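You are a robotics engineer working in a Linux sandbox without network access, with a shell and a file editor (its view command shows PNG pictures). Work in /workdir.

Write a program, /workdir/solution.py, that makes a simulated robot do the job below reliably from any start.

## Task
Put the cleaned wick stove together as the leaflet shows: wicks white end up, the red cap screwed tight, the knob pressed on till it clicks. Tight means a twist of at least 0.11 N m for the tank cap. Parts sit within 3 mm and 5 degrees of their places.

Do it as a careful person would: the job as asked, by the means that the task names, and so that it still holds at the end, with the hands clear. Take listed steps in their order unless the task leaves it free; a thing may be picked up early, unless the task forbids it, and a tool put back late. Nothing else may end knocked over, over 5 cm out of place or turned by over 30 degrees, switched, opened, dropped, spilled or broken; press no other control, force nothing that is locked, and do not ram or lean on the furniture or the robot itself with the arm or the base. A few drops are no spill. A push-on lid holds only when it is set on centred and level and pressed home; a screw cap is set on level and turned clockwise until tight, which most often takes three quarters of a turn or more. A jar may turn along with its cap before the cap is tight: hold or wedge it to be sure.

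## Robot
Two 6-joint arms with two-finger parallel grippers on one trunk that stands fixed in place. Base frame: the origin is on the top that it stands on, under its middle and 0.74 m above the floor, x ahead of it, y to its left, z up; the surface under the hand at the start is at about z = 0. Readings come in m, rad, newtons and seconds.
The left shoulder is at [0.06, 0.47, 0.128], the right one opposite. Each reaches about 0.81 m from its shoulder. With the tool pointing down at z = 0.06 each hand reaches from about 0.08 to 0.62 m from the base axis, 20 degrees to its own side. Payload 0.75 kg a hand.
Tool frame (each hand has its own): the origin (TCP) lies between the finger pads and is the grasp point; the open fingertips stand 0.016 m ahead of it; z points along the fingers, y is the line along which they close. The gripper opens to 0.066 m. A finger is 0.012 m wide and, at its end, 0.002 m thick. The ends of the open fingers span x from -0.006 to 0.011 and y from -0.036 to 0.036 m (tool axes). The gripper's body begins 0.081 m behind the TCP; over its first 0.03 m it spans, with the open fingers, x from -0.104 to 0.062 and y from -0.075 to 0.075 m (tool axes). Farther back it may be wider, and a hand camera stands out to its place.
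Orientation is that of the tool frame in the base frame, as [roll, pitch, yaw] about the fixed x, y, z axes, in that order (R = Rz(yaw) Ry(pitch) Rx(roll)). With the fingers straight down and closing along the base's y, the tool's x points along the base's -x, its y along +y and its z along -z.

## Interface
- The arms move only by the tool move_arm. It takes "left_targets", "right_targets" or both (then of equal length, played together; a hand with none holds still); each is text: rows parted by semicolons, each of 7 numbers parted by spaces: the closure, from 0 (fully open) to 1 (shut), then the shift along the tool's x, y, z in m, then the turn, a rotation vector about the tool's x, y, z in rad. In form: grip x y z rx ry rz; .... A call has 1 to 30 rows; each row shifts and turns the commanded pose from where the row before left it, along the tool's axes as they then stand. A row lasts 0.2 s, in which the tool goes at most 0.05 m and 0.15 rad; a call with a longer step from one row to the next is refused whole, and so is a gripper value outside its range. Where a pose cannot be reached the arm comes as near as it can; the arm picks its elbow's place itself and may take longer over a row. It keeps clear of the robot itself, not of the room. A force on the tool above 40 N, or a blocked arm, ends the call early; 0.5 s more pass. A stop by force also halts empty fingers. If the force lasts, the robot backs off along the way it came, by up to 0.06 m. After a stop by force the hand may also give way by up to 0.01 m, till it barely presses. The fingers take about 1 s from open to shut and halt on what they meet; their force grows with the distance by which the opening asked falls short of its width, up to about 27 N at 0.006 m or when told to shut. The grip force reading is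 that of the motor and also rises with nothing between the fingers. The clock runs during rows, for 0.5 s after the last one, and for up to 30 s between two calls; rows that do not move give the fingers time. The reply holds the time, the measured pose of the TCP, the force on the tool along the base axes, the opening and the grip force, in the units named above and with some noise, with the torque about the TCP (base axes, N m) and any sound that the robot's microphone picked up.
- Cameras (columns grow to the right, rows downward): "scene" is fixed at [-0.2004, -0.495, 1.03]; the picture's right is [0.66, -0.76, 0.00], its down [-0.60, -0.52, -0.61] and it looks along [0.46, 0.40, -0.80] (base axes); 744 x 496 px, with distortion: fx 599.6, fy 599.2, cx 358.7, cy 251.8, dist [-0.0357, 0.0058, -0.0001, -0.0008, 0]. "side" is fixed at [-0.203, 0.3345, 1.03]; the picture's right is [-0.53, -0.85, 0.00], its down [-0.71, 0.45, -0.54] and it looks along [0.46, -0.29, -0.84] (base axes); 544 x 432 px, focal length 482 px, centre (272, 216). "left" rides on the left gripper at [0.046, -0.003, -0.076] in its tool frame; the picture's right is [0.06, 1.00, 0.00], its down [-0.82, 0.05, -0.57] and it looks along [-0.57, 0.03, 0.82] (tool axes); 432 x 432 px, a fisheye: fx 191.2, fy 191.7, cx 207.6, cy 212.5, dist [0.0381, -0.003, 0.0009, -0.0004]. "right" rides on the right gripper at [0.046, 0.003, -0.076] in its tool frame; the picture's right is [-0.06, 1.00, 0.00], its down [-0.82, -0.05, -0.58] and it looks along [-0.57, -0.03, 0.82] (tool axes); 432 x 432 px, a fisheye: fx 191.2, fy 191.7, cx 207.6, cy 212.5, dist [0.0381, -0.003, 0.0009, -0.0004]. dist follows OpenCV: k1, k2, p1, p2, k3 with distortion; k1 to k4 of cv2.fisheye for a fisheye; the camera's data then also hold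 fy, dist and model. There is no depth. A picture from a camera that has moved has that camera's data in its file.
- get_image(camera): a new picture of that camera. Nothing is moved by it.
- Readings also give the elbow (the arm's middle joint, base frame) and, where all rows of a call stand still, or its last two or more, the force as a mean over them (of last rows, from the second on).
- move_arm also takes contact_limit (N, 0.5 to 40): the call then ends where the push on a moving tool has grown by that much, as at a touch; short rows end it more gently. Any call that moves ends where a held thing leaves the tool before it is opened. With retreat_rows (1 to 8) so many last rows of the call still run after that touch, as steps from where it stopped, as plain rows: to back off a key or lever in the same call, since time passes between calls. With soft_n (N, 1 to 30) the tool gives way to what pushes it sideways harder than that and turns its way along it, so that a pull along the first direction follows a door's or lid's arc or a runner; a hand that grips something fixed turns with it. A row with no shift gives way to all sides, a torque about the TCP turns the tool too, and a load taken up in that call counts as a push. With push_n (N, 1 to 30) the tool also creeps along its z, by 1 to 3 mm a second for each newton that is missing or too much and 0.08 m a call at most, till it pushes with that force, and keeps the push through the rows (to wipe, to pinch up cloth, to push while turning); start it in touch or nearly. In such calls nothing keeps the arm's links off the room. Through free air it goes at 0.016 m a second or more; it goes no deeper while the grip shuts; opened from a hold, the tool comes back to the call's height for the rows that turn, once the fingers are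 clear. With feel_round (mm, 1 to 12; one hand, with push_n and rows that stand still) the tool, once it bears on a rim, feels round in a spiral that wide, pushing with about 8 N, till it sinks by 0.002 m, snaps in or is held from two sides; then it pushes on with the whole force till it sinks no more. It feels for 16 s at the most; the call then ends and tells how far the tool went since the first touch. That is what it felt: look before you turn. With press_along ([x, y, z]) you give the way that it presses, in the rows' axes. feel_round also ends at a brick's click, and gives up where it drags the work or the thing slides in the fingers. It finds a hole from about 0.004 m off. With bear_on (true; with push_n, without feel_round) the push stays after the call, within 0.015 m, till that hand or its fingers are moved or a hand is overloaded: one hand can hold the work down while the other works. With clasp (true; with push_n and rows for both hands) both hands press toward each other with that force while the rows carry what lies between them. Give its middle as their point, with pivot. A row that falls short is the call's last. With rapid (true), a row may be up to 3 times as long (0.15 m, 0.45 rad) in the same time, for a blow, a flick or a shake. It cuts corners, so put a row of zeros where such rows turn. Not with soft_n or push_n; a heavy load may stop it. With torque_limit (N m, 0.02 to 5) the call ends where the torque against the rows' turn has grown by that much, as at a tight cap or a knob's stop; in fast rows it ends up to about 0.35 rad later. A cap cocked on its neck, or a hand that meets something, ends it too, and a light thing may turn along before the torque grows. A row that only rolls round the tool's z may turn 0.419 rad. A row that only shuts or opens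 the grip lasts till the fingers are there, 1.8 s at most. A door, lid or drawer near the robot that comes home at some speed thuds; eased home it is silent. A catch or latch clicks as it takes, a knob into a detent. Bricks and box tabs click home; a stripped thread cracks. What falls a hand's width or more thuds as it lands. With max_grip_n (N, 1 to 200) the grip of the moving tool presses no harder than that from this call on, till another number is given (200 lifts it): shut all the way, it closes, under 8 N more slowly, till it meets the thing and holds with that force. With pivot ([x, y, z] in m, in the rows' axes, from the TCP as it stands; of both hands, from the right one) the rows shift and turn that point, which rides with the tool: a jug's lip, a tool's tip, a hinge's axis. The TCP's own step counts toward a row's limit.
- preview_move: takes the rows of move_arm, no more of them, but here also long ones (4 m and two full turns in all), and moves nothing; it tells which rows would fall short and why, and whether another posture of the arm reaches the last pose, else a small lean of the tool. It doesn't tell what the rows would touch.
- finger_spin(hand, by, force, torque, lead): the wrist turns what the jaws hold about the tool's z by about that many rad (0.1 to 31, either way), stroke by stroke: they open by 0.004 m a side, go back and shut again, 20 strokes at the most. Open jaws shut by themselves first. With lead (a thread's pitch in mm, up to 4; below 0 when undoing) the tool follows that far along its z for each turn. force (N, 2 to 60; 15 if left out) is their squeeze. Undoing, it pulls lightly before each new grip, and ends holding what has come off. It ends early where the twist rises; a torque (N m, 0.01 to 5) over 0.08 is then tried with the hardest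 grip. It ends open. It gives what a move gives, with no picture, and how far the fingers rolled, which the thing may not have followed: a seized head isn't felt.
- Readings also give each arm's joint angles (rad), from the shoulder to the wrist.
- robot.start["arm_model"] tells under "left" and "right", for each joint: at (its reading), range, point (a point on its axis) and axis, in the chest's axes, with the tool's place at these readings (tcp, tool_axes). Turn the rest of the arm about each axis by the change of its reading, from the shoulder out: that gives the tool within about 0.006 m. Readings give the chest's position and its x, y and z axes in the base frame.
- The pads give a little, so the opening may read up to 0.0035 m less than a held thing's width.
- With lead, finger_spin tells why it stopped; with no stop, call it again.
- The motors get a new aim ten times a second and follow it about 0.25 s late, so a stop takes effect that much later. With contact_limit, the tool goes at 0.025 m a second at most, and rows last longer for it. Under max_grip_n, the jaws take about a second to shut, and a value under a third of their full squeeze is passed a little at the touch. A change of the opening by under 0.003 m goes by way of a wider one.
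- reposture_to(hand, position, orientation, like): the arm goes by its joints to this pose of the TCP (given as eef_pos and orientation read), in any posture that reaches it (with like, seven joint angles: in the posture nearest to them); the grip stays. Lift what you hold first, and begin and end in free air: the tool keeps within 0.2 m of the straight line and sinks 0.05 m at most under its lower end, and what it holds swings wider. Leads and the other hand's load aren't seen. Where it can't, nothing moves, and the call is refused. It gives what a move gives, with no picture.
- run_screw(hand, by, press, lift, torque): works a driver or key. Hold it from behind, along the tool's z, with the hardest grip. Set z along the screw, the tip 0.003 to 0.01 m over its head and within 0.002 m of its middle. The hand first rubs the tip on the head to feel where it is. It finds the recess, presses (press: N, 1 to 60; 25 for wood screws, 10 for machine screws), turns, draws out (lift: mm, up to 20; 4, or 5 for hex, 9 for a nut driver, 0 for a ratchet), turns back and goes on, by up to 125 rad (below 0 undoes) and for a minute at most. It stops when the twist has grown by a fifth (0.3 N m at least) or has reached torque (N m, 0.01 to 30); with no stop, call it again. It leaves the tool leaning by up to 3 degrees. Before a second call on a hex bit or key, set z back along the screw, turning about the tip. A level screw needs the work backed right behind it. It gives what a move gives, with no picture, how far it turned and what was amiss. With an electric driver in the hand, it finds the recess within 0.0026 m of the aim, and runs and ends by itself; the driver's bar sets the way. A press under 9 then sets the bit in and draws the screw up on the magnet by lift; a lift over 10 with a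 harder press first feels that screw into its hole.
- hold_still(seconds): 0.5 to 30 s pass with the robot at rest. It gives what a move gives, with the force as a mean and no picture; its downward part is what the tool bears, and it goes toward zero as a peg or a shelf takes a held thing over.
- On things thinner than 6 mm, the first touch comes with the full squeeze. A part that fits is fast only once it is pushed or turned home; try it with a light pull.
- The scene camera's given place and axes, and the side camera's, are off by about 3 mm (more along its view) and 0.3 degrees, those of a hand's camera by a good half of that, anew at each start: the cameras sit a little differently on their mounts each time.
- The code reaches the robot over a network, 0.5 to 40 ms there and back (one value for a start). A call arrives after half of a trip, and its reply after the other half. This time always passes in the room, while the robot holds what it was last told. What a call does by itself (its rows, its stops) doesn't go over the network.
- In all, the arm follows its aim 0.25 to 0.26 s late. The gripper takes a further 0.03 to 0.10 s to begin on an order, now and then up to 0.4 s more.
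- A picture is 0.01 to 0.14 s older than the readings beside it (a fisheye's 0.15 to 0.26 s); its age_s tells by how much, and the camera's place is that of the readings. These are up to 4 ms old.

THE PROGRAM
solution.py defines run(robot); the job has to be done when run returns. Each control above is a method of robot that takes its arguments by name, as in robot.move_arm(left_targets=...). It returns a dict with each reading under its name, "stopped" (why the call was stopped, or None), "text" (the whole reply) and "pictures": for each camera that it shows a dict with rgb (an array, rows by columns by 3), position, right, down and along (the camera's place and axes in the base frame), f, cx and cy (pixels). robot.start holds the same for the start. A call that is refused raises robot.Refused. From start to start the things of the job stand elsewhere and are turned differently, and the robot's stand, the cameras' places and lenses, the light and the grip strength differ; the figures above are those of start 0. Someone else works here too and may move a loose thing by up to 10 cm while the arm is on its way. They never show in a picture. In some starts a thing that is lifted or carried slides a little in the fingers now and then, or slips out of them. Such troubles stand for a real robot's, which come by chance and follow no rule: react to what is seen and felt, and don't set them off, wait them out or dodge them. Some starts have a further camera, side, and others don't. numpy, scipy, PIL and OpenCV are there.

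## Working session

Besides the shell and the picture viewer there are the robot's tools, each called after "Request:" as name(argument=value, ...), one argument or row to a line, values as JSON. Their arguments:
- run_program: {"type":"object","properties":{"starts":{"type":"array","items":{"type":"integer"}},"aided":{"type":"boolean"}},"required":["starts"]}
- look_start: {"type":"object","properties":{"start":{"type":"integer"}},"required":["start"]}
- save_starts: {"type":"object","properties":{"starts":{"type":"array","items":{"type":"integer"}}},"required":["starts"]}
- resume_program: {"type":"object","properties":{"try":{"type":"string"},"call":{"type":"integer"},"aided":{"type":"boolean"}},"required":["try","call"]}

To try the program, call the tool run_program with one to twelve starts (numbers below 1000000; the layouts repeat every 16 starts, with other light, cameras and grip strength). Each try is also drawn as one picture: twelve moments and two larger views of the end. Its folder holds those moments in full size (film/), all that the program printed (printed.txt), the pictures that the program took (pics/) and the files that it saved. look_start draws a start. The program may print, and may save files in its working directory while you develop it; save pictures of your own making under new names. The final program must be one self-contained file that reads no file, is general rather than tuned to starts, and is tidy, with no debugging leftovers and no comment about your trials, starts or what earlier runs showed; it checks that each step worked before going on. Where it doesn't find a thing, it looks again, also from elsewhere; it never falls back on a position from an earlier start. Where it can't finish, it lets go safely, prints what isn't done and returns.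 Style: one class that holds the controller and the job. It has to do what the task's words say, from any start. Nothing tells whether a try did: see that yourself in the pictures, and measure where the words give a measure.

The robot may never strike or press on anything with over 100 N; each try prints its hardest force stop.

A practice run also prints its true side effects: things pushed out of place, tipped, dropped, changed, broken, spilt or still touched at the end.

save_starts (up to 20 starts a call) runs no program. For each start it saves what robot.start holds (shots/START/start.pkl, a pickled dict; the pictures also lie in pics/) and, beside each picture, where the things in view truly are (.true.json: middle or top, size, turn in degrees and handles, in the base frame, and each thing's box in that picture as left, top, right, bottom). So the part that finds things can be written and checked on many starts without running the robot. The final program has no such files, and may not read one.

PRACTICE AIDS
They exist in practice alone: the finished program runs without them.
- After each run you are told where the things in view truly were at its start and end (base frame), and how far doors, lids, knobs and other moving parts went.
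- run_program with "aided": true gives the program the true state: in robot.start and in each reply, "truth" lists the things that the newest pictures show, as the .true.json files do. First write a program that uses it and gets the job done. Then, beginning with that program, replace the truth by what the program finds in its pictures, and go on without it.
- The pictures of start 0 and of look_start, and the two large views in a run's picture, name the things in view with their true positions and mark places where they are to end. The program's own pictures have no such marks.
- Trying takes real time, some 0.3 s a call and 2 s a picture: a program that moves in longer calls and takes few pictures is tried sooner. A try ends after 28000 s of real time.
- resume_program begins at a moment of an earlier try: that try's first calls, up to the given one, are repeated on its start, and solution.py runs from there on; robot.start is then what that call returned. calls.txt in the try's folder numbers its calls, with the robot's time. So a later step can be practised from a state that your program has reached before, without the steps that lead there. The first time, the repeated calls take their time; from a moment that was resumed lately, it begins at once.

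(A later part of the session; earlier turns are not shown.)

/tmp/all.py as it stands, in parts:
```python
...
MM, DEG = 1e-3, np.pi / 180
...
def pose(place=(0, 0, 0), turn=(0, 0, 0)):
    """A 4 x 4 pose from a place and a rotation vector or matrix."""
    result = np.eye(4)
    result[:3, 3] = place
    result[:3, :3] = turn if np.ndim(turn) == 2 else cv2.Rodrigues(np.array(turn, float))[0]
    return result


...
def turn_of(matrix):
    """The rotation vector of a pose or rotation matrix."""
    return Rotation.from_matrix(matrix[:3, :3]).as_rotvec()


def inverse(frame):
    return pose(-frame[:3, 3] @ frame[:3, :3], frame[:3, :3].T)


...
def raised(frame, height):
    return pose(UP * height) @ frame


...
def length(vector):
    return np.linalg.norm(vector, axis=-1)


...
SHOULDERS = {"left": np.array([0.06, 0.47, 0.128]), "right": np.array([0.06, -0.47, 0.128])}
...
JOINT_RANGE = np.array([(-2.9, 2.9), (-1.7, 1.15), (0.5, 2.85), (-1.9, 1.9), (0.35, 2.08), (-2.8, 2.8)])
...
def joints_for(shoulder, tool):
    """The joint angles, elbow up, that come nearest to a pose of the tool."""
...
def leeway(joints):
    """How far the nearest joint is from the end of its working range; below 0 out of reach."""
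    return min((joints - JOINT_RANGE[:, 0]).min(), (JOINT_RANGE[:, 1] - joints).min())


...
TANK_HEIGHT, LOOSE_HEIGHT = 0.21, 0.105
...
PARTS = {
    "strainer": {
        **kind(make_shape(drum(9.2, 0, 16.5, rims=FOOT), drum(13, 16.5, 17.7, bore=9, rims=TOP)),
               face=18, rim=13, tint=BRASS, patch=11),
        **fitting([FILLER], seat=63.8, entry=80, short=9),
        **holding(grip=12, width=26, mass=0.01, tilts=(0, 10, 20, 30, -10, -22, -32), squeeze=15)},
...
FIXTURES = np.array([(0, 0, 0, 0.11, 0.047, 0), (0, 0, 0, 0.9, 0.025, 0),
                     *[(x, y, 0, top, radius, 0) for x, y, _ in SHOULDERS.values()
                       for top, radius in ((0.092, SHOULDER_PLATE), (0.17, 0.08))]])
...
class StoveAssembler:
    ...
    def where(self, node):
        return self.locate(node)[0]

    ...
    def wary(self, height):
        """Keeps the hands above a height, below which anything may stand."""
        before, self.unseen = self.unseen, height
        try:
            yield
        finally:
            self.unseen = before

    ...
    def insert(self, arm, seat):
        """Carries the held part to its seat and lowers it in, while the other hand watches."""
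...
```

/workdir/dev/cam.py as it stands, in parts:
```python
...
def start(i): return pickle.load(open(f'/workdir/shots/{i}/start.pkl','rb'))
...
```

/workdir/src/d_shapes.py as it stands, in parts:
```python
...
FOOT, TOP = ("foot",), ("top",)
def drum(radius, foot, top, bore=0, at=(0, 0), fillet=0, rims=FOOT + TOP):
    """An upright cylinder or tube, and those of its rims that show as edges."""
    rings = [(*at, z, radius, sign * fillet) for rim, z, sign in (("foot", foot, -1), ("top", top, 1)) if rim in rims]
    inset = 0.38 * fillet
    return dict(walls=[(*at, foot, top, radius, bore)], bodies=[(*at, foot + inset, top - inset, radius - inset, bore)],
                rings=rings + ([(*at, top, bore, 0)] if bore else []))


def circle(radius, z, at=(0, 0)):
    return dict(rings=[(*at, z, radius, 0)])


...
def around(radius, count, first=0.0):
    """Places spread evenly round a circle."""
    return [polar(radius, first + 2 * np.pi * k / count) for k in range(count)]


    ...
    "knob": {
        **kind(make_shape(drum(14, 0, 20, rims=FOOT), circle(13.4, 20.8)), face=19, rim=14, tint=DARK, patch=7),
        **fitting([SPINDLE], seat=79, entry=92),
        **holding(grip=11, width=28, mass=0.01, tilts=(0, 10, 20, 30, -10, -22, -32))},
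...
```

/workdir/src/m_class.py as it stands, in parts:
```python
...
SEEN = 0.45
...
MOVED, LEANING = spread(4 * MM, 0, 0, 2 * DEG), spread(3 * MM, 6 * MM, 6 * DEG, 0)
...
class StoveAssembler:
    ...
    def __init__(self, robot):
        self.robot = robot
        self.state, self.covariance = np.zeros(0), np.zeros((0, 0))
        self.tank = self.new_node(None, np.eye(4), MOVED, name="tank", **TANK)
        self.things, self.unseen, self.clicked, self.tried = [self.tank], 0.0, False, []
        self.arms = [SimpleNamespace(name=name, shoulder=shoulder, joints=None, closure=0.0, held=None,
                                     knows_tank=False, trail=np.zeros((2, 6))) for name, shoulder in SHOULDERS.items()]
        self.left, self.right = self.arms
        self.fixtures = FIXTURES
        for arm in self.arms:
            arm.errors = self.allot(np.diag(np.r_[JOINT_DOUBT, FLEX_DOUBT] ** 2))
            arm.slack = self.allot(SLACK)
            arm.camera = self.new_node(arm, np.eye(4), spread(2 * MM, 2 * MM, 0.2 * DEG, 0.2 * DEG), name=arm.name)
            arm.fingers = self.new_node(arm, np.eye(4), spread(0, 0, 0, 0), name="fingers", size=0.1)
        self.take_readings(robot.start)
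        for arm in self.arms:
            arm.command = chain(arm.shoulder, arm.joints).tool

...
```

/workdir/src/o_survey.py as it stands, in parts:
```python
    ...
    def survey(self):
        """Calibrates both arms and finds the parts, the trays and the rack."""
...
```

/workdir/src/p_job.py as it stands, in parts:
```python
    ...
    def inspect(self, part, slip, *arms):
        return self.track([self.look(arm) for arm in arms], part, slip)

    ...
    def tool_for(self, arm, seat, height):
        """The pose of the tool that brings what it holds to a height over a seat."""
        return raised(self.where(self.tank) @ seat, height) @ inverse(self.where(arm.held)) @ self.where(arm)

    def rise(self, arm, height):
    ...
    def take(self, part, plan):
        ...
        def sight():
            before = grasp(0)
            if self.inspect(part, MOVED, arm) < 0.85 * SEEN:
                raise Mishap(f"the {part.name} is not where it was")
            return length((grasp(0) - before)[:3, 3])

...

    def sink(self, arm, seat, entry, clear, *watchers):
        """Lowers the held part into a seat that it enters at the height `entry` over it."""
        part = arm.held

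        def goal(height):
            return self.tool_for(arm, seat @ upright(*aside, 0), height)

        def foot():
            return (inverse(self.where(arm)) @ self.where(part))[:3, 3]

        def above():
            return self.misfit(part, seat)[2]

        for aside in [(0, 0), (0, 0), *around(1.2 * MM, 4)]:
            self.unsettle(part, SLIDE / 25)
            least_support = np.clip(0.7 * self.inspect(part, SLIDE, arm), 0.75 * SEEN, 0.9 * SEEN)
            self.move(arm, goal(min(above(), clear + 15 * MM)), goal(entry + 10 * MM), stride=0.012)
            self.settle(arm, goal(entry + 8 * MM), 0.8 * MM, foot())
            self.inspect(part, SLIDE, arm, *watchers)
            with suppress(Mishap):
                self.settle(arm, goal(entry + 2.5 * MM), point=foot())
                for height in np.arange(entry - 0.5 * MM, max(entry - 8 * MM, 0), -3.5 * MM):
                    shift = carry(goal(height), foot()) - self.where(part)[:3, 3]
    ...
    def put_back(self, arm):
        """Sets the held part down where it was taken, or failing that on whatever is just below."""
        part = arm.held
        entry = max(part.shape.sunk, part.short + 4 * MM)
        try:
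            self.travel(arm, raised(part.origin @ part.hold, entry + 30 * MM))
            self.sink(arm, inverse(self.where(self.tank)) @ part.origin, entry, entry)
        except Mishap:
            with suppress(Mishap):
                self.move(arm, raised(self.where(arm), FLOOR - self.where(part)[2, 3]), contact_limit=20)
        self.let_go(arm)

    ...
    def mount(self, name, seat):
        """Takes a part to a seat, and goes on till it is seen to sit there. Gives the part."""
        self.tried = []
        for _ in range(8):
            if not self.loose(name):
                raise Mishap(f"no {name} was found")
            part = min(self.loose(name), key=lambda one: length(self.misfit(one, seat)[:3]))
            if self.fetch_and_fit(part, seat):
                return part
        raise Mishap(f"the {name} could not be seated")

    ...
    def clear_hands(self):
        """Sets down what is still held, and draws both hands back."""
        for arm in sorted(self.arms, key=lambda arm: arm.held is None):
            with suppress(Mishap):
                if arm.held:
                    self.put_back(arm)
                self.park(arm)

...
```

```bash
cd /workdir && cat > dev/jumps.py <<'EOF'
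import sys,re,glob,numpy as np
rows=[]
for d in sorted(sum([glob.glob(f'runs/{p}*') for p in sys.argv[1:]],[])):
    try: L=open(d+'/say.txt').read().split('\n')
    except OSError: continue
    for i,l in enumerate(L):
        if 'inhand' in l:
            name=l.split()[2]; fits=[]; looks=0; j=i-1
            while j>=0 and ('fit ' in L[j] or ' look ' in L[j]):
                if f'fit {name} ' in L[j]: fits.insert(0,L[j])
                looks+=' look ' in L[j]; j-=1
            if len(fits)>=2:
                a,b=[list(map(float,re.findall(r'-?\d+\.?\d*',f))) for f in fits[-2:]]
                rows.append((d[5:],l.split()[0],name,looks,a[0],b[0],b[3],b[4:7],b[7:10]))
print(len(rows))
for r in rows:
    if r[5]>=max(r[4]+.04,.45): print(r[0],r[1],r[2],'v%d'%r[3],f'{r[4]:.2f}->{r[5]:.2f} (+{r[5]-r[4]:.2f}) chi={r[6]:.0f}',r[7],r[8])
EOF
python3 dev/jumps.py 022 024 026 028 030 | awk '{print}' | sort -k3,3 -k4,4 | cut -c1-130 | head -120
```

```text
2889
022_start66 177 cap v1 0.64->0.73 (+0.09) chi=2 [-0.5, 0.8, -0.0] [2.6, 1.1, 0.0]
022_start67 174 cap v1 0.63->0.72 (+0.09) chi=1 [-0.1, 0.9, 0.5] [1.9, 0.7, 0.0]
022_start72 157 cap v1 0.63->0.67 (+0.04) chi=3 [-0.9, 1.7, 0.0] [0.0, -0.6, 0.3]
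022_start74 175 cap v1 0.65->0.74 (+0.09) chi=1 [-0.3, 0.2, -0.5] [-0.8, 0.1, 0.1]
022_start93 182 cap v1 0.64->0.75 (+0.11) chi=1 [-0.4, 0.6, -0.3] [-0.4, 0.0, 0.1]
024_start1009 183 cap v1 0.71->0.76 (+0.05) chi=0 [0.1, 0.2, -0.4] [-0.3, -0.5, -0.1]
024_start1011 185 cap v1 0.69->0.73 (+0.04) chi=0 [0.0, 0.1, -0.3] [-0.9, -0.5, -0.0]
024_start2016 151 cap v1 0.58->0.63 (+0.05) chi=3 [0.1, 1.9, 0.5] [0.2, -0.6, -0.2]
024_start2016 176 cap v1 0.53->0.72 (+0.19) chi=2 [-0.2, 1.4, 0.2] [2.3, 0.6, 0.1]
024_start2017 180 cap v1 0.61->0.73 (+0.12) chi=1 [-0.1, 0.9, 0.1] [2.2, 1.0, 0.0]
024_start2018 161 cap v1 0.58->0.63 (+0.05) chi=2 [-0.0, 1.2, -0.4] [-0.9, -0.3, -0.0]
024_start2019 182 cap v1 0.64->0.70 (+0.06) chi=1 [-0.3, -0.2, -0.5] [-0.6, -0.2, 0.1]
024_start2023 194 cap v1 0.60->0.72 (+0.12) chi=1 [-0.3, 0.9, 0.1] [2.2, 1.1, 0.0]
024_start2027 160 cap v1 0.62->0.66 (+0.04) chi=3 [-0.4, -1.7, 1.1] [-0.2, 2.0, -0.2]
024_start2028 189 cap v1 0.62->0.69 (+0.07) chi=1 [-0.2, 1.1, 0.2] [2.7, 0.7, -0.0]
026_start103 172 cap v1 0.59->0.66 (+0.07) chi=1 [-0.4, 0.6, 0.2] [2.0, 1.1, 0.1]
026_start2016 169 cap v1 0.73->0.78 (+0.05) chi=0 [0.0, 0.4, -0.2] [-0.3, -0.3, -0.0]
028_start4001 184 cap v1 0.71->0.78 (+0.07) chi=1 [-0.3, 0.7, 0.4] [1.9, 0.7, 0.0]
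028_start4002 189 cap v1 0.65->0.75 (+0.10) chi=1 [-0.3, 1.1, 0.1] [2.5, 0.7, 0.0]
028_start4004 191 cap v1 0.61->0.70 (+0.09) chi=1 [-0.4, 0.9, 0.4] [2.0, 0.9, 0.0]
028_start4006 183 cap v1 0.68->0.73 (+0.05) chi=1 [-0.3, 0.6, -0.1] [2.2, 0.7, 0.0]
028_start4008 195 cap v1 0.66->0.72 (+0.06) chi=2 [-0.4, 1.3, 0.5] [3.9, 0.7, -0.0]
028_start4009 179 cap v1 0.72->0.78 (+0.06) chi=0 [-0.2, 0.6, 0.3] [1.8, 0.7, -0.0]
028_start4013 175 cap v1 0.63->0.67 (+0.04) chi=0 [0.1, 0.4, 0.1] [-0.4, -0.6, -0.0]
028_start4015 159 cap v1 0.63->0.67 (+0.04) chi=2 [-1.1, -1.4, 1.1] [0.2, 1.7, -0.3]
028_start4015 181 cap v1 0.70->0.74 (+0.04) chi=1 [-0.2, 0.9, 0.2] [2.4, 0.7, -0.0]
030_start5021 181 cap v1 0.56->0.73 (+0.17) chi=1 [-0.2, 1.0, -0.1] [2.9, 0.6, -0.0]
022_start73 158 cap v2 0.71->0.75 (+0.04) chi=0 [-0.8, 0.5, -0.1] [0.2, -0.0, -0.2]
022_start76 235 cap v2 0.62->0.68 (+0.06) chi=0 [0.6, -0.4, -0.3] [-2.8, -2.0, -0.0]
024_start2023 182 cap v2 0.71->0.75 (+0.04) chi=0 [-0.0, -0.2, -0.6] [-2.9, -0.6, 0.1]
028_start4002 181 cap v2 0.68->0.74 (+0.06) chi=0 [0.4, 0.8, 0.4] [0.3, -0.0, -0.1]
028_start4005 168 cap v2 0.66->0.71 (+0.05) chi=0 [0.4, -0.4, -0.8] [-3.0, -1.6, 0.1]
028_start4011 171 cap v2 0.62->0.72 (+0.10) chi=1 [0.7, -0.1, -0.5] [-3.3, -0.9, -0.1]
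028_start4012 176 cap v2 0.69->0.73 (+0.04) chi=0 [-0.5, -0.3, -0.5] [-3.0, -0.7, 0.1]
028_start4015 173 cap v2 0.71->0.75 (+0.04) chi=0 [-0.4, 0.7, 0.0] [0.3, -0.4, 0.1]
030_start5012 176 cap v2 0.64->0.69 (+0.05) chi=0 [-0.2, 0.2, 0.2] [-2.3, -2.4, 0.1]
030_start5021 164 cap v2 0.65->0.70 (+0.05) chi=1 [-1.4, 0.8, 0.7] [2.9, 1.3, -0.1]
022_start72 739 inner v1 0.75->0.80 (+0.05) chi=1 [1.0, 0.3, 0.7] [0.5, -0.8, -0.0]
024_start2030 138 knob v0 0.52->0.64 (+0.12) chi=1 [-0.1, 0.5, -0.6] [2.4, 1.4, 0.1]
028_start4002 139 knob v0 0.46->0.66 (+0.20) chi=2 [-0.1, 1.1, -0.1] [4.0, 1.0, 0.1]
022_start67 135 knob v1 0.65->0.70 (+0.05) chi=1 [0.2, -0.1, -1.0] [2.1, 0.5, 0.1]
022_start72 113 knob v1 0.60->0.73 (+0.13) chi=4 [-0.1, 2.1, -1.6] [0.8, 4.0, 0.9]
022_start76 200 knob v1 0.56->0.63 (+0.07) chi=1 [-0.3, -0.5, 0.4] [-0.5, 0.8, -0.0]
022_start79 133 knob v1 0.60->0.68 (+0.08) chi=1 [0.0, 0.3, -0.8] [1.8, 0.7, 0.1]
022_start81 153 knob v1 0.57->0.68 (+0.11) chi=1 [-0.3, 0.4, -0.7] [2.4, 0.3, -0.0]
024_start1008 129 knob v1 0.52->0.67 (+0.15) chi=3 [-0.4, 0.4, -1.1] [3.2, 1.2, 0.0]
024_start1011 139 knob v1 0.52->0.63 (+0.11) chi=1 [-0.3, 0.6, -0.5] [3.0, 0.8, -0.0]
024_start2016 131 knob v1 0.60->0.74 (+0.14) chi=2 [-0.1, 0.2, -0.7] [3.6, 0.7, 0.1]
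024_start2017 111 knob v1 0.69->0.73 (+0.04) chi=1 [0.2, 1.0, -1.2] [0.6, 3.8, 0.2]
026_start103 131 knob v1 0.41->0.63 (+0.22) chi=2 [-0.5, 0.8, -0.7] [3.8, 1.8, 0.0]
026_start2016 127 knob v1 0.54->0.72 (+0.18) chi=2 [-0.4, 0.6, -0.5] [3.4, 0.9, -0.0]
028_start4004 130 knob v1 0.61->0.68 (+0.07) chi=2 [0.3, -0.8, -0.6] [0.1, 0.2, -0.0]
028_start4004 149 knob v1 0.49->0.65 (+0.16) chi=2 [-0.1, 0.6, -0.7] [4.1, 0.7, 0.2]
028_start4005 105 knob v1 0.63->0.71 (+0.08) chi=3 [0.5, -1.9, -0.7] [-0.3, 3.5, -0.2]
028_start4008 151 knob v1 0.56->0.68 (+0.12) chi=4 [-0.4, -0.5, -2.2] [1.7, -1.6, 0.0]
028_start4009 137 knob v1 0.65->0.74 (+0.09) chi=6 [-0.2, -0.6, -2.6] [4.3, 1.0, 0.2]
028_start4014 136 knob v1 0.55->0.64 (+0.09) chi=1 [-0.4, 0.9, -0.3] [3.0, 1.3, 0.1]
030_start5012 139 knob v1 0.44->0.64 (+0.20) chi=2 [0.2, 1.0, -0.1] [3.7, 0.6, 0.2]
022_start65 122 knob v2 0.62->0.67 (+0.05) chi=1 [0.8, 0.3, -0.8] [-0.2, 1.5, 0.4]
022_start76 184 knob v2 0.63->0.68 (+0.05) chi=1 [0.9, 0.2, -1.0] [0.6, 0.5, 0.3]
022_start77 131 knob v2 0.56->0.61 (+0.05) chi=2 [-0.1, 0.8, 3.0] [-7.9, -0.2, 0.1]
024_start1008 113 knob v2 0.63->0.67 (+0.04) chi=1 [0.5, 0.2, -1.2] [0.3, 0.8, 0.1]
024_start1009 122 knob v2 0.67->0.75 (+0.08) chi=2 [1.1, -0.3, -0.3] [0.1, 1.0, 0.0]
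024_start1010 124 knob v2 0.62->0.66 (+0.04) chi=1 [0.4, -1.3, -1.7] [1.8, 2.4, 0.2]
024_start2028 124 knob v2 0.58->0.65 (+0.07) chi=2 [1.2, -0.1, -0.9] [0.1, 0.8, 0.3]
028_start4009 127 knob v2 0.59->0.65 (+0.06) chi=1 [-0.5, 0.6, 2.3] [-7.0, 0.9, 0.0]
028_start4012 126 knob v2 0.64->0.68 (+0.04) chi=1 [-1.0, -0.3, -1.2] [0.0, 2.1, -0.2]
028_start4014 128 knob v2 0.61->0.66 (+0.05) chi=1 [-0.1, 0.5, 2.0] [-7.1, -1.9, -0.0]
024_start2023 805 middle v1 0.64->0.68 (+0.04) chi=2 [-1.1, 1.7, -0.7] [0.5, 0.2, 0.1]
024_start1008 807 middle v2 0.72->0.77 (+0.05) chi=1 [-1.0, 1.3, 0.7] [0.6, 0.3, 0.2]
022_start65 875 outer v1 0.60->0.68 (+0.08) chi=0 [0.1, 0.4, 1.1] [0.3, -0.1, 0.0]
022_start67 847 outer v1 0.57->0.70 (+0.13) chi=0 [0.7, 0.7, 1.1] [0.5, -0.1, -0.3]
022_start72 865 outer v1 0.74->0.78 (+0.04) chi=0 [0.5, 0.5, 0.6] [0.3, -0.1, -0.2]
022_start73 872 outer v1 0.68->0.74 (+0.06) chi=1 [-0.8, -0.9, 0.5] [-0.2, 0.4, 0.3]
022_start81 908 outer v1 0.66->0.71 (+0.05) chi=1 [0.4, 0.1, 0.9] [0.3, -0.3, 0.2]
024_start1008 852 outer v1 0.79->0.85 (+0.06) chi=0 [-0.4, 0.2, 1.0] [0.3, -0.1, 0.3]
024_start1009 888 outer v1 0.64->0.68 (+0.04) chi=0 [0.5, 0.2, 1.0] [0.3, -0.2, -0.0]
024_start2017 863 outer v1 0.66->0.73 (+0.07) chi=0 [0.0, 0.4, 0.9] [0.2, -0.1, 0.0]
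024_start2019 918 outer v1 0.67->0.76 (+0.09) chi=0 [-0.3, 0.3, 1.0] [0.3, 0.1, 0.1]
024_start2023 875 outer v1 0.77->0.81 (+0.04) chi=0 [0.3, 0.4, 0.7] [0.2, -0.0, -0.1]
024_start2027 867 outer v1 0.60->0.72 (+0.12) chi=0 [0.3, 0.4, 1.0] [0.3, -0.2, -0.0]
026_start103 910 outer v1 0.72->0.77 (+0.05) chi=0 [0.1, 0.5, 0.6] [0.3, -0.1, -0.1]
026_start3018 885 outer v1 0.58->0.70 (+0.12) chi=1 [-0.1, 0.6, 1.1] [0.3, -0.1, 0.1]
028_start4001 878 outer v1 0.75->0.79 (+0.04) chi=0 [-0.2, 0.1, 1.0] [0.1, -0.0, 0.1]
028_start4005 882 outer v1 0.64->0.71 (+0.07) chi=1 [0.4, 0.4, 1.2] [0.2, -0.2, -0.1]
028_start4008 884 outer v1 0.66->0.71 (+0.05) chi=1 [0.3, 0.3, 0.7] [0.3, 0.1, -0.2]
030_start5012 881 outer v1 0.72->0.76 (+0.04) chi=0 [0.0, 0.6, 0.7] [0.3, -0.1, 0.0]
022_start74 903 outer v2 0.45->0.67 (+0.22) chi=6 [0.7, -1.3, -10.5] [-0.7, -0.2, -0.1]
024_start2030 322 ring v0 0.59->0.63 (+0.04) chi=3 [-0.2, -0.2, 1.8] [-0.3, -0.7, -0.1]
022_start65 333 ring v1 0.52->0.57 (+0.05) chi=3 [0.1, -0.2, 2.1] [-0.4, -0.7, -0.4]
022_start66 324 ring v1 0.46->0.57 (+0.11) chi=3 [-0.2, 0.0, 2.2] [-0.9, 0.6, -0.1]
022_start67 321 ring v1 0.60->0.65 (+0.05) chi=3 [0.5, -0.0, -1.3] [1.1, -2.5, -0.1]
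022_start70 350 ring v1 0.61->0.65 (+0.04) chi=1 [0.2, -0.1, 1.4] [0.1, -0.9, -0.2]
022_start72 327 ring v1 0.66->0.73 (+0.07) chi=1 [-0.3, -0.6, 0.9] [-0.4, 0.0, 0.1]
022_start73 333 ring v1 0.62->0.66 (+0.04) chi=2 [0.4, -0.0, 1.9] [-0.1, -1.2, -0.1]
022_start74 336 ring v1 0.57->0.64 (+0.07) chi=1 [0.1, -0.2, 1.1] [0.8, -0.5, 0.2]
022_start76 389 ring v1 0.56->0.61 (+0.05) chi=1 [-0.6, -0.4, 1.0] [-0.1, -0.1, -0.1]
022_start77 339 ring v1 0.59->0.67 (+0.08) chi=1 [-0.5, -0.3, 1.3] [-0.2, 0.1, -0.0]
022_start79 324 ring v1 0.59->0.63 (+0.04) chi=3 [-0.2, -0.0, 1.5] [-0.1, -1.0, -0.6]
022_start81 354 ring v1 0.50->0.62 (+0.12) chi=2 [0.3, 0.3, -0.8] [2.1, -1.5, 0.4]
022_start93 326 ring v1 0.45->0.59 (+0.14) chi=1 [-1.0, -0.4, 0.7] [-0.6, 1.6, -0.1]
024_start1008 318 ring v1 0.52->0.65 (+0.13) chi=2 [-0.4, -0.3, 1.9] [0.5, 0.2, -0.0]
024_start1009 332 ring v1 0.55->0.61 (+0.06) chi=2 [0.2, 0.2, -0.9] [1.3, -2.2, -0.3]
024_start1010 334 ring v1 0.59->0.67 (+0.08) chi=2 [-0.1, 0.0, 1.4] [-0.4, -0.4, -0.3]
024_start1011 321 ring v1 0.57->0.61 (+0.04) chi=2 [0.6, 0.1, -1.1] [1.3, -2.3, -0.2]
024_start2016 317 ring v1 0.59->0.67 (+0.08) chi=1 [-0.3, -0.2, 0.4] [1.0, -1.2, 0.1]
024_start2017 336 ring v1 0.46->0.64 (+0.18) chi=2 [-0.7, -0.7, 1.4] [-0.5, 0.0, 0.1]
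024_start2018 332 ring v1 0.57->0.63 (+0.06) chi=2 [-0.5, -0.4, 1.4] [0.1, 0.2, 0.5]
024_start2019 356 ring v1 0.52->0.65 (+0.13) chi=2 [0.0, -0.5, 1.7] [0.2, 0.2, -0.7]
024_start2023 343 ring v1 0.58->0.68 (+0.10) chi=1 [-0.0, 0.4, 0.3] [1.5, -1.4, -0.2]
024_start2027 336 ring v1 0.54->0.61 (+0.07) chi=2 [-0.5, -0.1, 1.3] [-0.4, 0.2, -0.1]
024_start2028 344 ring v1 0.60->0.69 (+0.09) chi=1 [0.0, 0.2, 0.2] [1.4, -1.4, 0.2]
026_start103 326 ring v1 0.58->0.65 (+0.07) chi=3 [0.6, 0.3, -1.6] [1.6, -2.1, -0.2]
026_start2016 320 ring v1 0.53->0.63 (+0.10) chi=3 [-0.0, -0.4, -1.6] [1.1, -1.3, 0.0]
026_start2019 334 ring v1 0.53->0.66 (+0.13) chi=2 [-0.6, -0.2, 1.7] [-0.3, 0.2, 0.1]
026_start3018 330 ring v1 0.53->0.61 (+0.08) chi=0 [-0.2, -0.4, 0.6] [-0.9, 0.6, 0.2]
028_start4002 341 ring v1 0.45->0.70 (+0.25) chi=1 [0.2, 0.5, 0.4] [1.9, -1.8, 0.2]
028_start4004 344 ring v1 0.57->0.65 (+0.08) chi=3 [0.3, 0.4, 1.8] [0.8, -1.4, -0.1]
028_start4005 331 ring v1 0.54->0.63 (+0.09) chi=1 [0.3, 0.5, 1.4] [0.5, -0.8, -0.2]
```

```bash
cd /workdir && cat dev/vz.py | head -30; cat > dev/lee.py <<'EOF'
import sys,glob,pickle,collections
sys.path.insert(0,'/workdir/dev')
from vz import *
R=collections.defaultdict(list)
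for d in sorted(sum([glob.glob(f'runs/{p}*') for p in sys.argv[1:]],[])):
    try: LOG=pickle.load(open(d+'/log.pkl','rb'))
    except OSError: continue
    for v in LOG:
        if v.get('w',1)<.06 and v['tag'] and np.hypot(*(v['tool'][:2,3]-(.335,-.075)))<.13 and v['tool'][2,3]<PARTS[v['tag']]['seats'][0][2,3]+PARTS[v['tag']]['entry']+PARTS[v['tag']]['grip']+.03:
            q=joints_for(SHOULDERS[v['name']],v['tool']); m=np.minimum(q-JOINT_RANGE[:,0],JOINT_RANGE[:,1]-q)
            R[v['tag'],v['name']].append((round(m.min(),3),int(m.argmin())))
for k,v in sorted(R.items()): print(k,len(v),[(float(a),b) for a,b in sorted(v)[:5]])
EOF
python3 dev/lee.py 022 024 026 028 030; python3 - <<'EOF'
import pickle
s=pickle.load(open('/workdir/shots/6011/start.pkl','rb'))
print([j['range'] for j in s['arm_model']['left']['joints']] if 'joints' in s['arm_model']['left'] else s['arm_model']['left'].keys())
EOF
```

```text
import sys,glob,os,pickle; sys.path.insert(0,'/workdir/dev')
SRC=''.join(open(f).read() for f in sorted(glob.glob('/workdir/src/*.py'))); open('/tmp/all.py','w').write(SRC); exec(compile(SRC,'/tmp/all.py','exec'))
np.set_printoptions(suppress=True,linewidth=200,precision=2)
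import exp_base
def oldpics(run):
    d=glob.glob(f'/workdir/runs/{run}')[0]
    L=pickle.load(open(d+'/log.pkl','rb'))
    names=[os.path.basename(f)[:3] for f in sorted(glob.glob(d+'/pics/*.png')) if not os.path.basename(f).startswith('000')]
    out={}
    for n,e in zip(names,[e for e in L if 'cam' in e]):
        p=e['r']['pictures'][e['cam']]
        v=make_view(p); v.raw=p['rgb']; v.name=h=e['cam']; v.tag=e['tag']
        if h in('left','right'):
            l=e['last']; v.tool=pose(l[h+'_eef_pos'],Rotation.from_euler('xyz',l[h+'_orientation']).as_matrix()); v.q=exp_base.q6(h,l[h+'_joint angles']); v.w=l[h+'_gripper_width']; v.last=l
        out[n]=v
    return out
def draw(view,items,k=3,box=None,others=(),label='',size=None):
    pts=[]
    for i,(shape,frame) in enumerate(items):
        pr=edge_probes(view,shape,frame,list(others)+items[:i]+items[i+1:],2)
        if pr is None: continue
        w=(pr.strength*np.exp(-.5*(pr.offsets/.7)**2)).max(1)
        pts+=list(zip(pr.pixels,w))
    H,W=view.clear.shape
    if box is None:
        a=np.array([p for p,w in pts]) if pts else np.array([[0,0],[W,H]]); c=(a.min(0)+a.max(0))/2; r=min(max((a.max(0)-a.min(0)).max()/2+10,30),min(H,W)//2-1)
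        c=np.clip(c,r,[W-r,H-r]); box=[int(c[0]-r),int(c[1]-r)]; box+=[box[0]+int(2*r),box[1]+int(2*r)]
    if size: k=size/(box[2]-box[0])
    im=cv2.resize(np.ascontiguousarray(view.raw[box[1]:box[3],box[0]:box[2],::-1]),None,fx=k,fy=k,interpolation=cv2.INTER_CUBIC)
    im=(255*(im/255.)**.7).astype(np.uint8)
('cap', 'left') 87 [(0.359, 2), (0.361, 2), (0.362, 2), (0.368, 2), (0.368, 2)]
('cap', 'right') 168 [(0.719, 4), (0.724, 4), (0.726, 4), (0.727, 4), (0.727, 4)]
('inner', 'right') 84 [(0.41, 4), (0.414, 4), (0.418, 4), (0.425, 4), (0.429, 4)]
('knob', 'left') 120 [(0.072, 2), (0.085, 2), (0.119, 2), (0.123, 2), (0.206, 2)]
('middle', 'right') 84 [(0.4, 4), (0.404, 4), (0.406, 4), (0.408, 4), (0.408, 4)]
('outer', 'right') 83 [(0.38, 4), (0.382, 4), (0.39, 4), (0.391, 4), (0.394, 4)]
('ring', 'right') 84 [(0.226, 4), (0.353, 4), (0.469, 4), (0.476, 4), (0.48, 4)]
('spreader', 'right') 84 [(0.094, 4), (0.145, 4), (0.211, 4), (0.212, 4), (0.241, 4)]
('stand', 'left') 84 [(0.091, 2), (0.124, 2), (0.126, 2), (0.127, 2), (0.128, 2)]
('stand', 'right') 1 [(0.52, 4)]
('strainer', 'left') 109 [(0.015, 2), (0.04, 2), (0.041, 2), (0.054, 2), (0.064, 2)]
('strainer', 'right') 9 [(0.801, 4), (0.801, 4), (0.812, 4), (0.847, 4), (0.849, 4)]
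('wick', 'left') 1011 [(-0.163, 2), (-0.021, 2), (0.007, 2), (0.017, 2), (0.021, 2)]
('wick', 'right') 9 [(0.61, 4), (0.614, 4), (0.619, 4), (0.707, 4), (0.712, 4)]
dict_keys(['at', 'range', 'point', 'axis', 'slides', 'tcp', 'tool_axes'])
```

```bash
cd /workdir && python3 dev/jumps.py 02 030 | python3 -c "
import sys,re,math
for l in sys.stdin:
    m=re.findall(r'\[([^\]]*)\]',l)
    if len(m)<2: continue
    a,b=[[float(x) for x in k.split(',')] for k in m]
    if math.hypot(*b)>4.4 or math.hypot(*a)>3.5: print(l.rstrip()[:130])
" | sort -k3,3 | head -70; sed -n 1,104p src/a_geom.py | grep -n "def \|\"\"\""
```

```text
020_start49 129 knob v2 0.56->0.62 (+0.06) chi=2 [-0.0, 0.5, 2.8] [-7.6, -0.7, 0.1]
020_start49 138 knob v1 0.57->0.62 (+0.05) chi=2 [0.1, -0.4, -2.7] [6.5, 2.0, 0.5]
022_start77 131 knob v2 0.56->0.61 (+0.05) chi=2 [-0.1, 0.8, 3.0] [-7.9, -0.2, 0.1]
025_start3009 117 knob v1 0.71->0.84 (+0.13) chi=2 [0.2, 1.5, -2.5] [0.1, 4.4, 0.8]
028_start4009 127 knob v2 0.59->0.65 (+0.06) chi=1 [-0.5, 0.6, 2.3] [-7.0, 0.9, 0.0]
028_start4009 137 knob v1 0.65->0.74 (+0.09) chi=6 [-0.2, -0.6, -2.6] [4.3, 1.0, 0.2]
028_start4014 128 knob v2 0.61->0.66 (+0.05) chi=1 [-0.1, 0.5, 2.0] [-7.1, -1.9, -0.0]
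022_start74 903 outer v2 0.45->0.67 (+0.22) chi=6 [0.7, -1.3, -10.5] [-0.7, -0.2, -0.1]
024_start2018 315 ring v2 0.56->0.63 (+0.07) chi=3 [0.4, -0.4, -6.0] [-1.8, -1.1, 1.2]
024_start2019 829 spreader v2 0.27->0.62 (+0.35) chi=22 [2.2, 0.8, -17.7] [-1.0, -1.4, 0.5]
026_start2016 772 spreader v2 0.47->0.59 (+0.12) chi=1 [0.1, 0.0, -3.7] [-1.2, -0.9, -0.1]
022_start65 902 stand v2 0.36->0.57 (+0.21) chi=3 [0.3, 1.9, -10.3] [3.8, 0.0, 0.4]
022_start70 923 stand v2 0.43->0.57 (+0.14) chi=3 [-2.6, -0.6, -8.5] [0.9, 2.4, -0.9]
026_start2016 899 stand v2 0.33->0.56 (+0.23) chi=3 [-2.9, 0.0, -9.5] [1.3, 3.7, -0.9]
028_start4011 916 stand v2 0.43->0.53 (+0.10) chi=3 [-0.3, 1.3, -7.8] [0.6, 1.9, -0.5]
028_start4012 982 stand v2 0.30->0.50 (+0.20) chi=4 [-0.5, 0.1, -5.9] [0.2, -0.7, -0.4]
022_start72 91 strainer v1 0.26->0.50 (+0.24) chi=7 [0.1, 1.7, -0.5] [8.3, -0.3, 0.0]
025_start3008 84 strainer v1 0.61->0.71 (+0.10) chi=2 [-0.4, -1.1, -0.6] [-4.5, 2.0, -0.2]
020_start48 510 wick v1 0.51->0.57 (+0.06) chi=1 [-2.0, 2.8, -1.5] [4.7, 4.1, 0.5]
020_start48 592 wick v1 0.42->0.53 (+0.11) chi=1 [1.3, -5.1, -1.4] [-3.1, -0.2, -0.0]
020_start49 505 wick v1 0.60->0.64 (+0.04) chi=1 [1.4, -3.3, -0.2] [-3.4, -2.8, 0.9]
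020_start49 602 wick v1 0.54->0.70 (+0.16) chi=1 [-3.0, 3.5, -2.1] [5.6, 4.6, 0.1]
020_start49 693 wick v1 0.57->0.71 (+0.14) chi=1 [-2.1, 2.2, -1.9] [4.1, 3.1, -0.1]
020_start49 742 wick v1 0.43->0.64 (+0.21) chi=1 [-3.5, 2.2, -2.5] [3.9, 4.3, -0.2]
020_start49 785 wick v1 0.43->0.58 (+0.15) chi=1 [1.0, 3.3, -1.8] [5.6, -2.1, 0.0]
020_start52 412 wick v1 0.69->0.79 (+0.10) chi=1 [3.2, -6.4, -0.6] [-4.5, -2.5, 0.2]
020_start52 490 wick v2 0.44->0.62 (+0.18) chi=2 [0.8, -2.1, 2.4] [-5.2, -3.5, 0.5]
020_start53 518 wick v1 0.66->0.75 (+0.09) chi=1 [-2.5, 2.7, -1.6] [5.1, 4.1, 0.1]
020_start53 611 wick v1 0.49->0.69 (+0.20) chi=1 [-7.1, 7.7, 2.1] [7.1, 5.9, -0.6]
020_start54 525 wick v1 0.63->0.73 (+0.10) chi=0 [-2.5, 5.0, 0.1] [5.6, 2.5, -0.0]
020_start54 571 wick v1 0.63->0.75 (+0.12) chi=1 [-1.9, 1.2, -1.7] [3.7, 3.7, 0.0]
020_start54 656 wick v1 0.65->0.76 (+0.11) chi=0 [1.3, -4.4, 0.0] [-4.7, -0.8, -0.4]
020_start54 703 wick v1 0.64->0.75 (+0.11) chi=0 [2.9, -3.2, -1.1] [-2.5, -2.9, 0.1]
020_start55 428 wick v1 0.54->0.64 (+0.10) chi=0 [-2.4, 3.8, -0.6] [4.2, 2.2, -0.2]
020_start55 520 wick v1 0.64->0.69 (+0.05) chi=1 [-1.0, 2.8, -1.5] [5.1, 1.9, -0.2]
020_start55 566 wick v1 0.44->0.53 (+0.09) chi=1 [-5.0, 8.5, 0.6] [7.4, 5.4, 0.5]
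020_start55 610 wick v1 0.49->0.63 (+0.14) chi=1 [-1.9, 3.4, -1.5] [5.2, 2.2, -0.3]
020_start55 651 wick v1 0.61->0.65 (+0.04) chi=1 [-2.5, 3.6, -2.4] [5.7, 3.6, -0.1]
020_start58 416 wick v1 0.65->0.75 (+0.10) chi=1 [3.8, -6.4, -1.2] [-4.9, -2.7, -0.0]
020_start58 661 wick v1 0.71->0.75 (+0.04) chi=2 [1.4, -1.6, -3.4] [1.0, 2.9, -0.2]
020_start58 685 wick v1 0.50->0.56 (+0.06) chi=1 [0.2, 2.9, -0.8] [4.5, -1.3, -0.2]
020_start59 523 wick v1 0.51->0.56 (+0.05) chi=1 [-0.3, 4.9, -0.8] [6.1, 1.5, 0.3]
020_start59 611 wick v1 0.48->0.65 (+0.17) chi=1 [-2.6, 3.4, -2.4] [5.5, 3.8, -0.1]
020_start59 702 wick v1 0.53->0.67 (+0.14) chi=1 [1.6, 4.1, -1.0] [5.5, -2.6, -0.2]
020_start61 441 wick v1 0.62->0.72 (+0.10) chi=0 [-2.7, 3.6, -0.2] [2.6, 1.4, -0.2]
020_start61 492 wick v1 0.67->0.74 (+0.07) chi=0 [1.3, -2.2, 0.7] [-4.1, -2.0, -0.3]
020_start61 539 wick v1 0.63->0.71 (+0.08) chi=1 [-0.5, 0.0, -1.9] [3.6, 2.6, -0.1]
020_start61 684 wick v1 0.44->0.52 (+0.08) chi=13 [4.1, -5.3, 15.1] [-8.0, -3.5, -2.3]
020_start61 704 wick v1 0.40->0.59 (+0.19) chi=8 [-2.1, 2.6, 8.8] [7.7, 6.0, 0.6]
020_start61 708 wick v1 0.43->0.48 (+0.05) chi=2 [-3.6, 7.5, -0.8] [12.8, 5.3, -2.0]
020_start62 488 wick v1 0.65->0.72 (+0.07) chi=0 [2.4, -3.5, -0.1] [-2.6, -2.7, 0.5]
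020_start62 538 wick v1 0.51->0.61 (+0.10) chi=1 [-2.3, 4.0, -0.8] [5.4, 4.1, 0.6]
020_start62 628 wick v1 0.54->0.65 (+0.11) chi=2 [-1.4, 0.3, -3.2] [3.5, 4.1, 0.4]
020_start62 674 wick v1 0.62->0.69 (+0.07) chi=1 [-2.9, 3.3, -1.7] [5.2, 4.5, 0.2]
020_start63 565 wick v1 0.52->0.59 (+0.07) chi=0 [1.1, -3.7, -0.4] [-2.5, -1.1, 0.3]
020_start63 609 wick v1 0.60->0.72 (+0.12) chi=1 [-0.6, 3.0, -1.8] [6.2, 1.6, -0.4]
020_start63 747 wick v1 0.57->0.73 (+0.16) chi=1 [2.6, 7.0, 0.7] [7.4, -3.7, -0.6]
022_start65 378 wick v1 0.67->0.72 (+0.05) chi=3 [-3.5, 4.6, 1.2] [4.8, 2.9, -0.1]
022_start65 509 wick v1 0.61->0.71 (+0.10) chi=2 [-2.1, 3.5, 1.5] [3.7, 1.5, -0.1]
022_start66 508 wick v1 0.73->0.77 (+0.04) chi=3 [-2.1, 3.8, -0.7] [5.0, 3.3, 0.1]
022_start66 648 wick v1 0.69->0.78 (+0.09) chi=4 [-2.6, 4.7, -1.0] [6.6, 3.2, -0.2]
022_start66 694 wick v1 0.56->0.66 (+0.10) chi=3 [2.2, 4.6, 0.8] [5.0, -3.3, -0.2]
022_start67 582 wick v1 0.69->0.78 (+0.09) chi=3 [-1.8, 1.3, -1.7] [4.0, 3.2, -0.1]
022_start70 532 wick v1 0.55->0.61 (+0.06) chi=3 [-2.8, 4.9, 0.2] [5.6, 3.5, 0.1]
022_start70 620 wick v1 0.66->0.74 (+0.08) chi=6 [-3.6, 5.0, -0.8] [7.2, 4.2, -0.3]
022_start72 424 wick v1 0.57->0.66 (+0.09) chi=3 [-1.9, 4.1, -0.2] [5.3, 1.7, -0.2]
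022_start76 692 wick v1 0.58->0.63 (+0.05) chi=8 [-4.6, 6.0, -0.9] [7.0, 6.2, 0.3]
022_start77 518 wick v1 0.62->0.66 (+0.04) chi=3 [-3.2, 4.5, 1.4] [4.7, 2.9, -0.1]
022_start79 414 wick v1 0.60->0.65 (+0.05) chi=3 [-3.5, 4.9, 0.5] [4.9, 2.8, -0.1]
022_start79 504 wick v1 0.67->0.72 (+0.05) chi=5 [-2.7, 4.3, -0.9] [6.5, 3.7, -0.1]
1:"""Puts the wick stove together as its leaflet shows, guided by the two hand cameras.
6:"""
21:def pose(place=(0, 0, 0), turn=(0, 0, 0)):
22:    """A 4 x 4 pose from a place and a rotation vector or matrix."""
29:def spin(axis, angle):
30:    """The rotation matrix about the x (0), y (1) or z (2) axis."""
39:def turn_of(matrix):
40:    """The rotation vector of a pose or rotation matrix."""
44:def inverse(frame):
48:def carry(frame, points):
49:    """Points of a frame in its parent frame."""
53:def nudged(frame, twist):
54:    """The pose shifted, and turned about its own origin, along the base axes."""
58:def twist_between(start, end):
59:    """The twist that nudges start onto end."""
63:def raised(frame, height):
67:def upright(x, y, z, yaw=0.0):
71:def yaw_of(frame):
75:def lean_of(frame):
79:def polar(radius, angle):
83:def wrapped(angle, period=2 * np.pi):
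87:def length(vector):
91:def unit(vector):
95:def lever(arm):
96:    """Maps a twist about one point to the same motion about the point `arm` away from it."""
102:def spread(across, height, lean, yaw):
103:    """The covariance of a pose."""
```

```bash
cd /workdir && cat dev/ed.py && python3 - <<'EOF'
import sys; sys.path.insert(0,'dev')
def sub(f,a,b):
    s=open('src/'+f).read(); assert s.count(a)==1,(f,a,s.count(a)); open('src/'+f,'w').write(s.replace(a,b))
sub('d_shapes.py','drum(14, 0, 20, rims=FOOT), circle(13.4, 20.8)','drum(14, 0, 18.8, rims=FOOT), circle(13.7, 19.6)')
sub('d_shapes.py','seat=79, entry=92','seat=80, entry=92')
sub('p_job.py','''        """The pose of the tool that brings what it holds to a height over a seat."""
        return raised(self.where(self.tank) @ seat, height) @ inverse(self.where(arm.held)) @ self.where(arm)
''','''        """The pose of the tool that brings what it holds to a height over a seat, as upright as its reach allows."""
        goal, hold = raised(self.where(self.tank) @ seat, height), inverse(self.where(arm.held)) @ self.where(arm)
        slid = turn_of(arm.held.hold @ inverse(hold))
        tools = [goal @ pose(turn=share * slid) @ hold for share in (0, 0.25, 0.5, 0.75, 1)]
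        return max(tools, key=lambda tool: min(leeway(joints_for(arm.shoulder, tool)), -0.08))
''')
sub('p_job.py','''    def sink(self, arm, seat, entry, clear, *watchers):
''','''    def sink(self, arm, seat, entry, clear, *watchers, tries=6):
''')
sub('p_job.py','''        for aside in [(0, 0), (0, 0), *around(1.2 * MM, 4)]:
''','''        for aside in [(0, 0), (0, 0), *around(1.2 * MM, 4)][:tries]:
''')
EOF
sed -n 1,40p dev/rest.py; cat dev/sl.sh
```

```text
def sub(p,*pairs):
    p='/workdir/'+p.replace('/workdir/',''); s=open(p).read()
    for a,b in zip(pairs[::2],pairs[1::2]):
        assert a in s,(p,a); s=s.replace(a,b)
    open(p,'w').write(s)
def cut(p,a,b,new):
    p='/workdir/'+p.replace('/workdir/',''); s=open(p).read(); i=s.index(a); j=s.index(b,i) if b else len(s); open(p,'w').write(s[:i]+new+s[j:])
def script(s):
    for a in s.arms: a.knows_tank=True
    try:
        for name,part in PARTS.items():
            T=s.where(s.tank); seats=sorted(part["seats"], key=lambda one: -length((T @ one)[:3, 3] - s.left.shoulder))
            done=sum(t.name==name and t.parent is s.tank for t in s.things)
            for seat in seats[done:]:
                m=s.mount(name,seat)
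                if name=='cap': s.tighten(m)
                s.todo=getattr(s,'todo',COUNT)-1
                if s.todo==0: return
    finally: s.clear_hands()
COUNT=2
#!/bin/bash
# sl.sh run a b : log slice without tank fits
awk -v a=$2 -v b=$3 '/^[0-9]+ /{n=$1} n>=a && n<=b' /workdir/runs/$1/say.txt | grep -v "fit tank\|checkpoint" | sed 's/  */ /g; s/ t=[0-9.]*//' | cut -c1-100
```

```bash
cd /workdir && python3 - <<'EOF'
def sub(f,a,b):
    s=open('src/'+f).read(); assert s.count(a)==1,(f,a,s.count(a)); open('src/'+f,'w').write(s.replace(a,b))
sub('p_job.py','''        entry = max(part.shape.sunk, part.short + 4 * MM)
''','''        entry, tries = (part.shape.sunk, 4) if part.shape.sunk > 0 else (part.short + 4 * MM, 1)
''')
sub('p_job.py','''part.origin, entry, entry)''','''part.origin, entry, entry, tries=tries)''')
sub('p_job.py','''            if self.inspect(part, MOVED, arm) < 0.85 * SEEN:
''','''            if self.inspect(part, MOVED, arm) < 0.85 * SEEN:
                self.empty_spots.append(self.where(part)[:2, 3])
''')
sub('p_job.py','''        self.tried = []
''','''        self.tried, self.empty_spots = [], []
''')
sub('m_class.py','''        self.things, self.unseen, self.clicked, self.tried = [self.tank], 0.0, False, []
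''','''        self.things, self.fixtures, self.unseen = [self.tank], FIXTURES, 0.0
        self.clicked, self.tried, self.empty_spots = False, [], []
''')
sub('m_class.py','''        self.fixtures = FIXTURES
''','')
sub('o_survey.py','''                continue
            for height, doubt, handicap in stances:
''','''                continue
            if sum(length(spot - at) < 10 * MM for at in self.empty_spots) > 1:
                continue
            for height, doubt, handicap in stances:
''')
EOF
cat > dev/two.py <<'EOF'
def script(s):
    try:
        with s.wary(LOOSE_HEIGHT): s.survey()
        for name in ('strainer','knob'): s.mount(name,PARTS[name]['seats'][0])
    finally: s.clear_hands()
EOF
python3 dev/build.py dev/two.py
```

```text
(no output)
```

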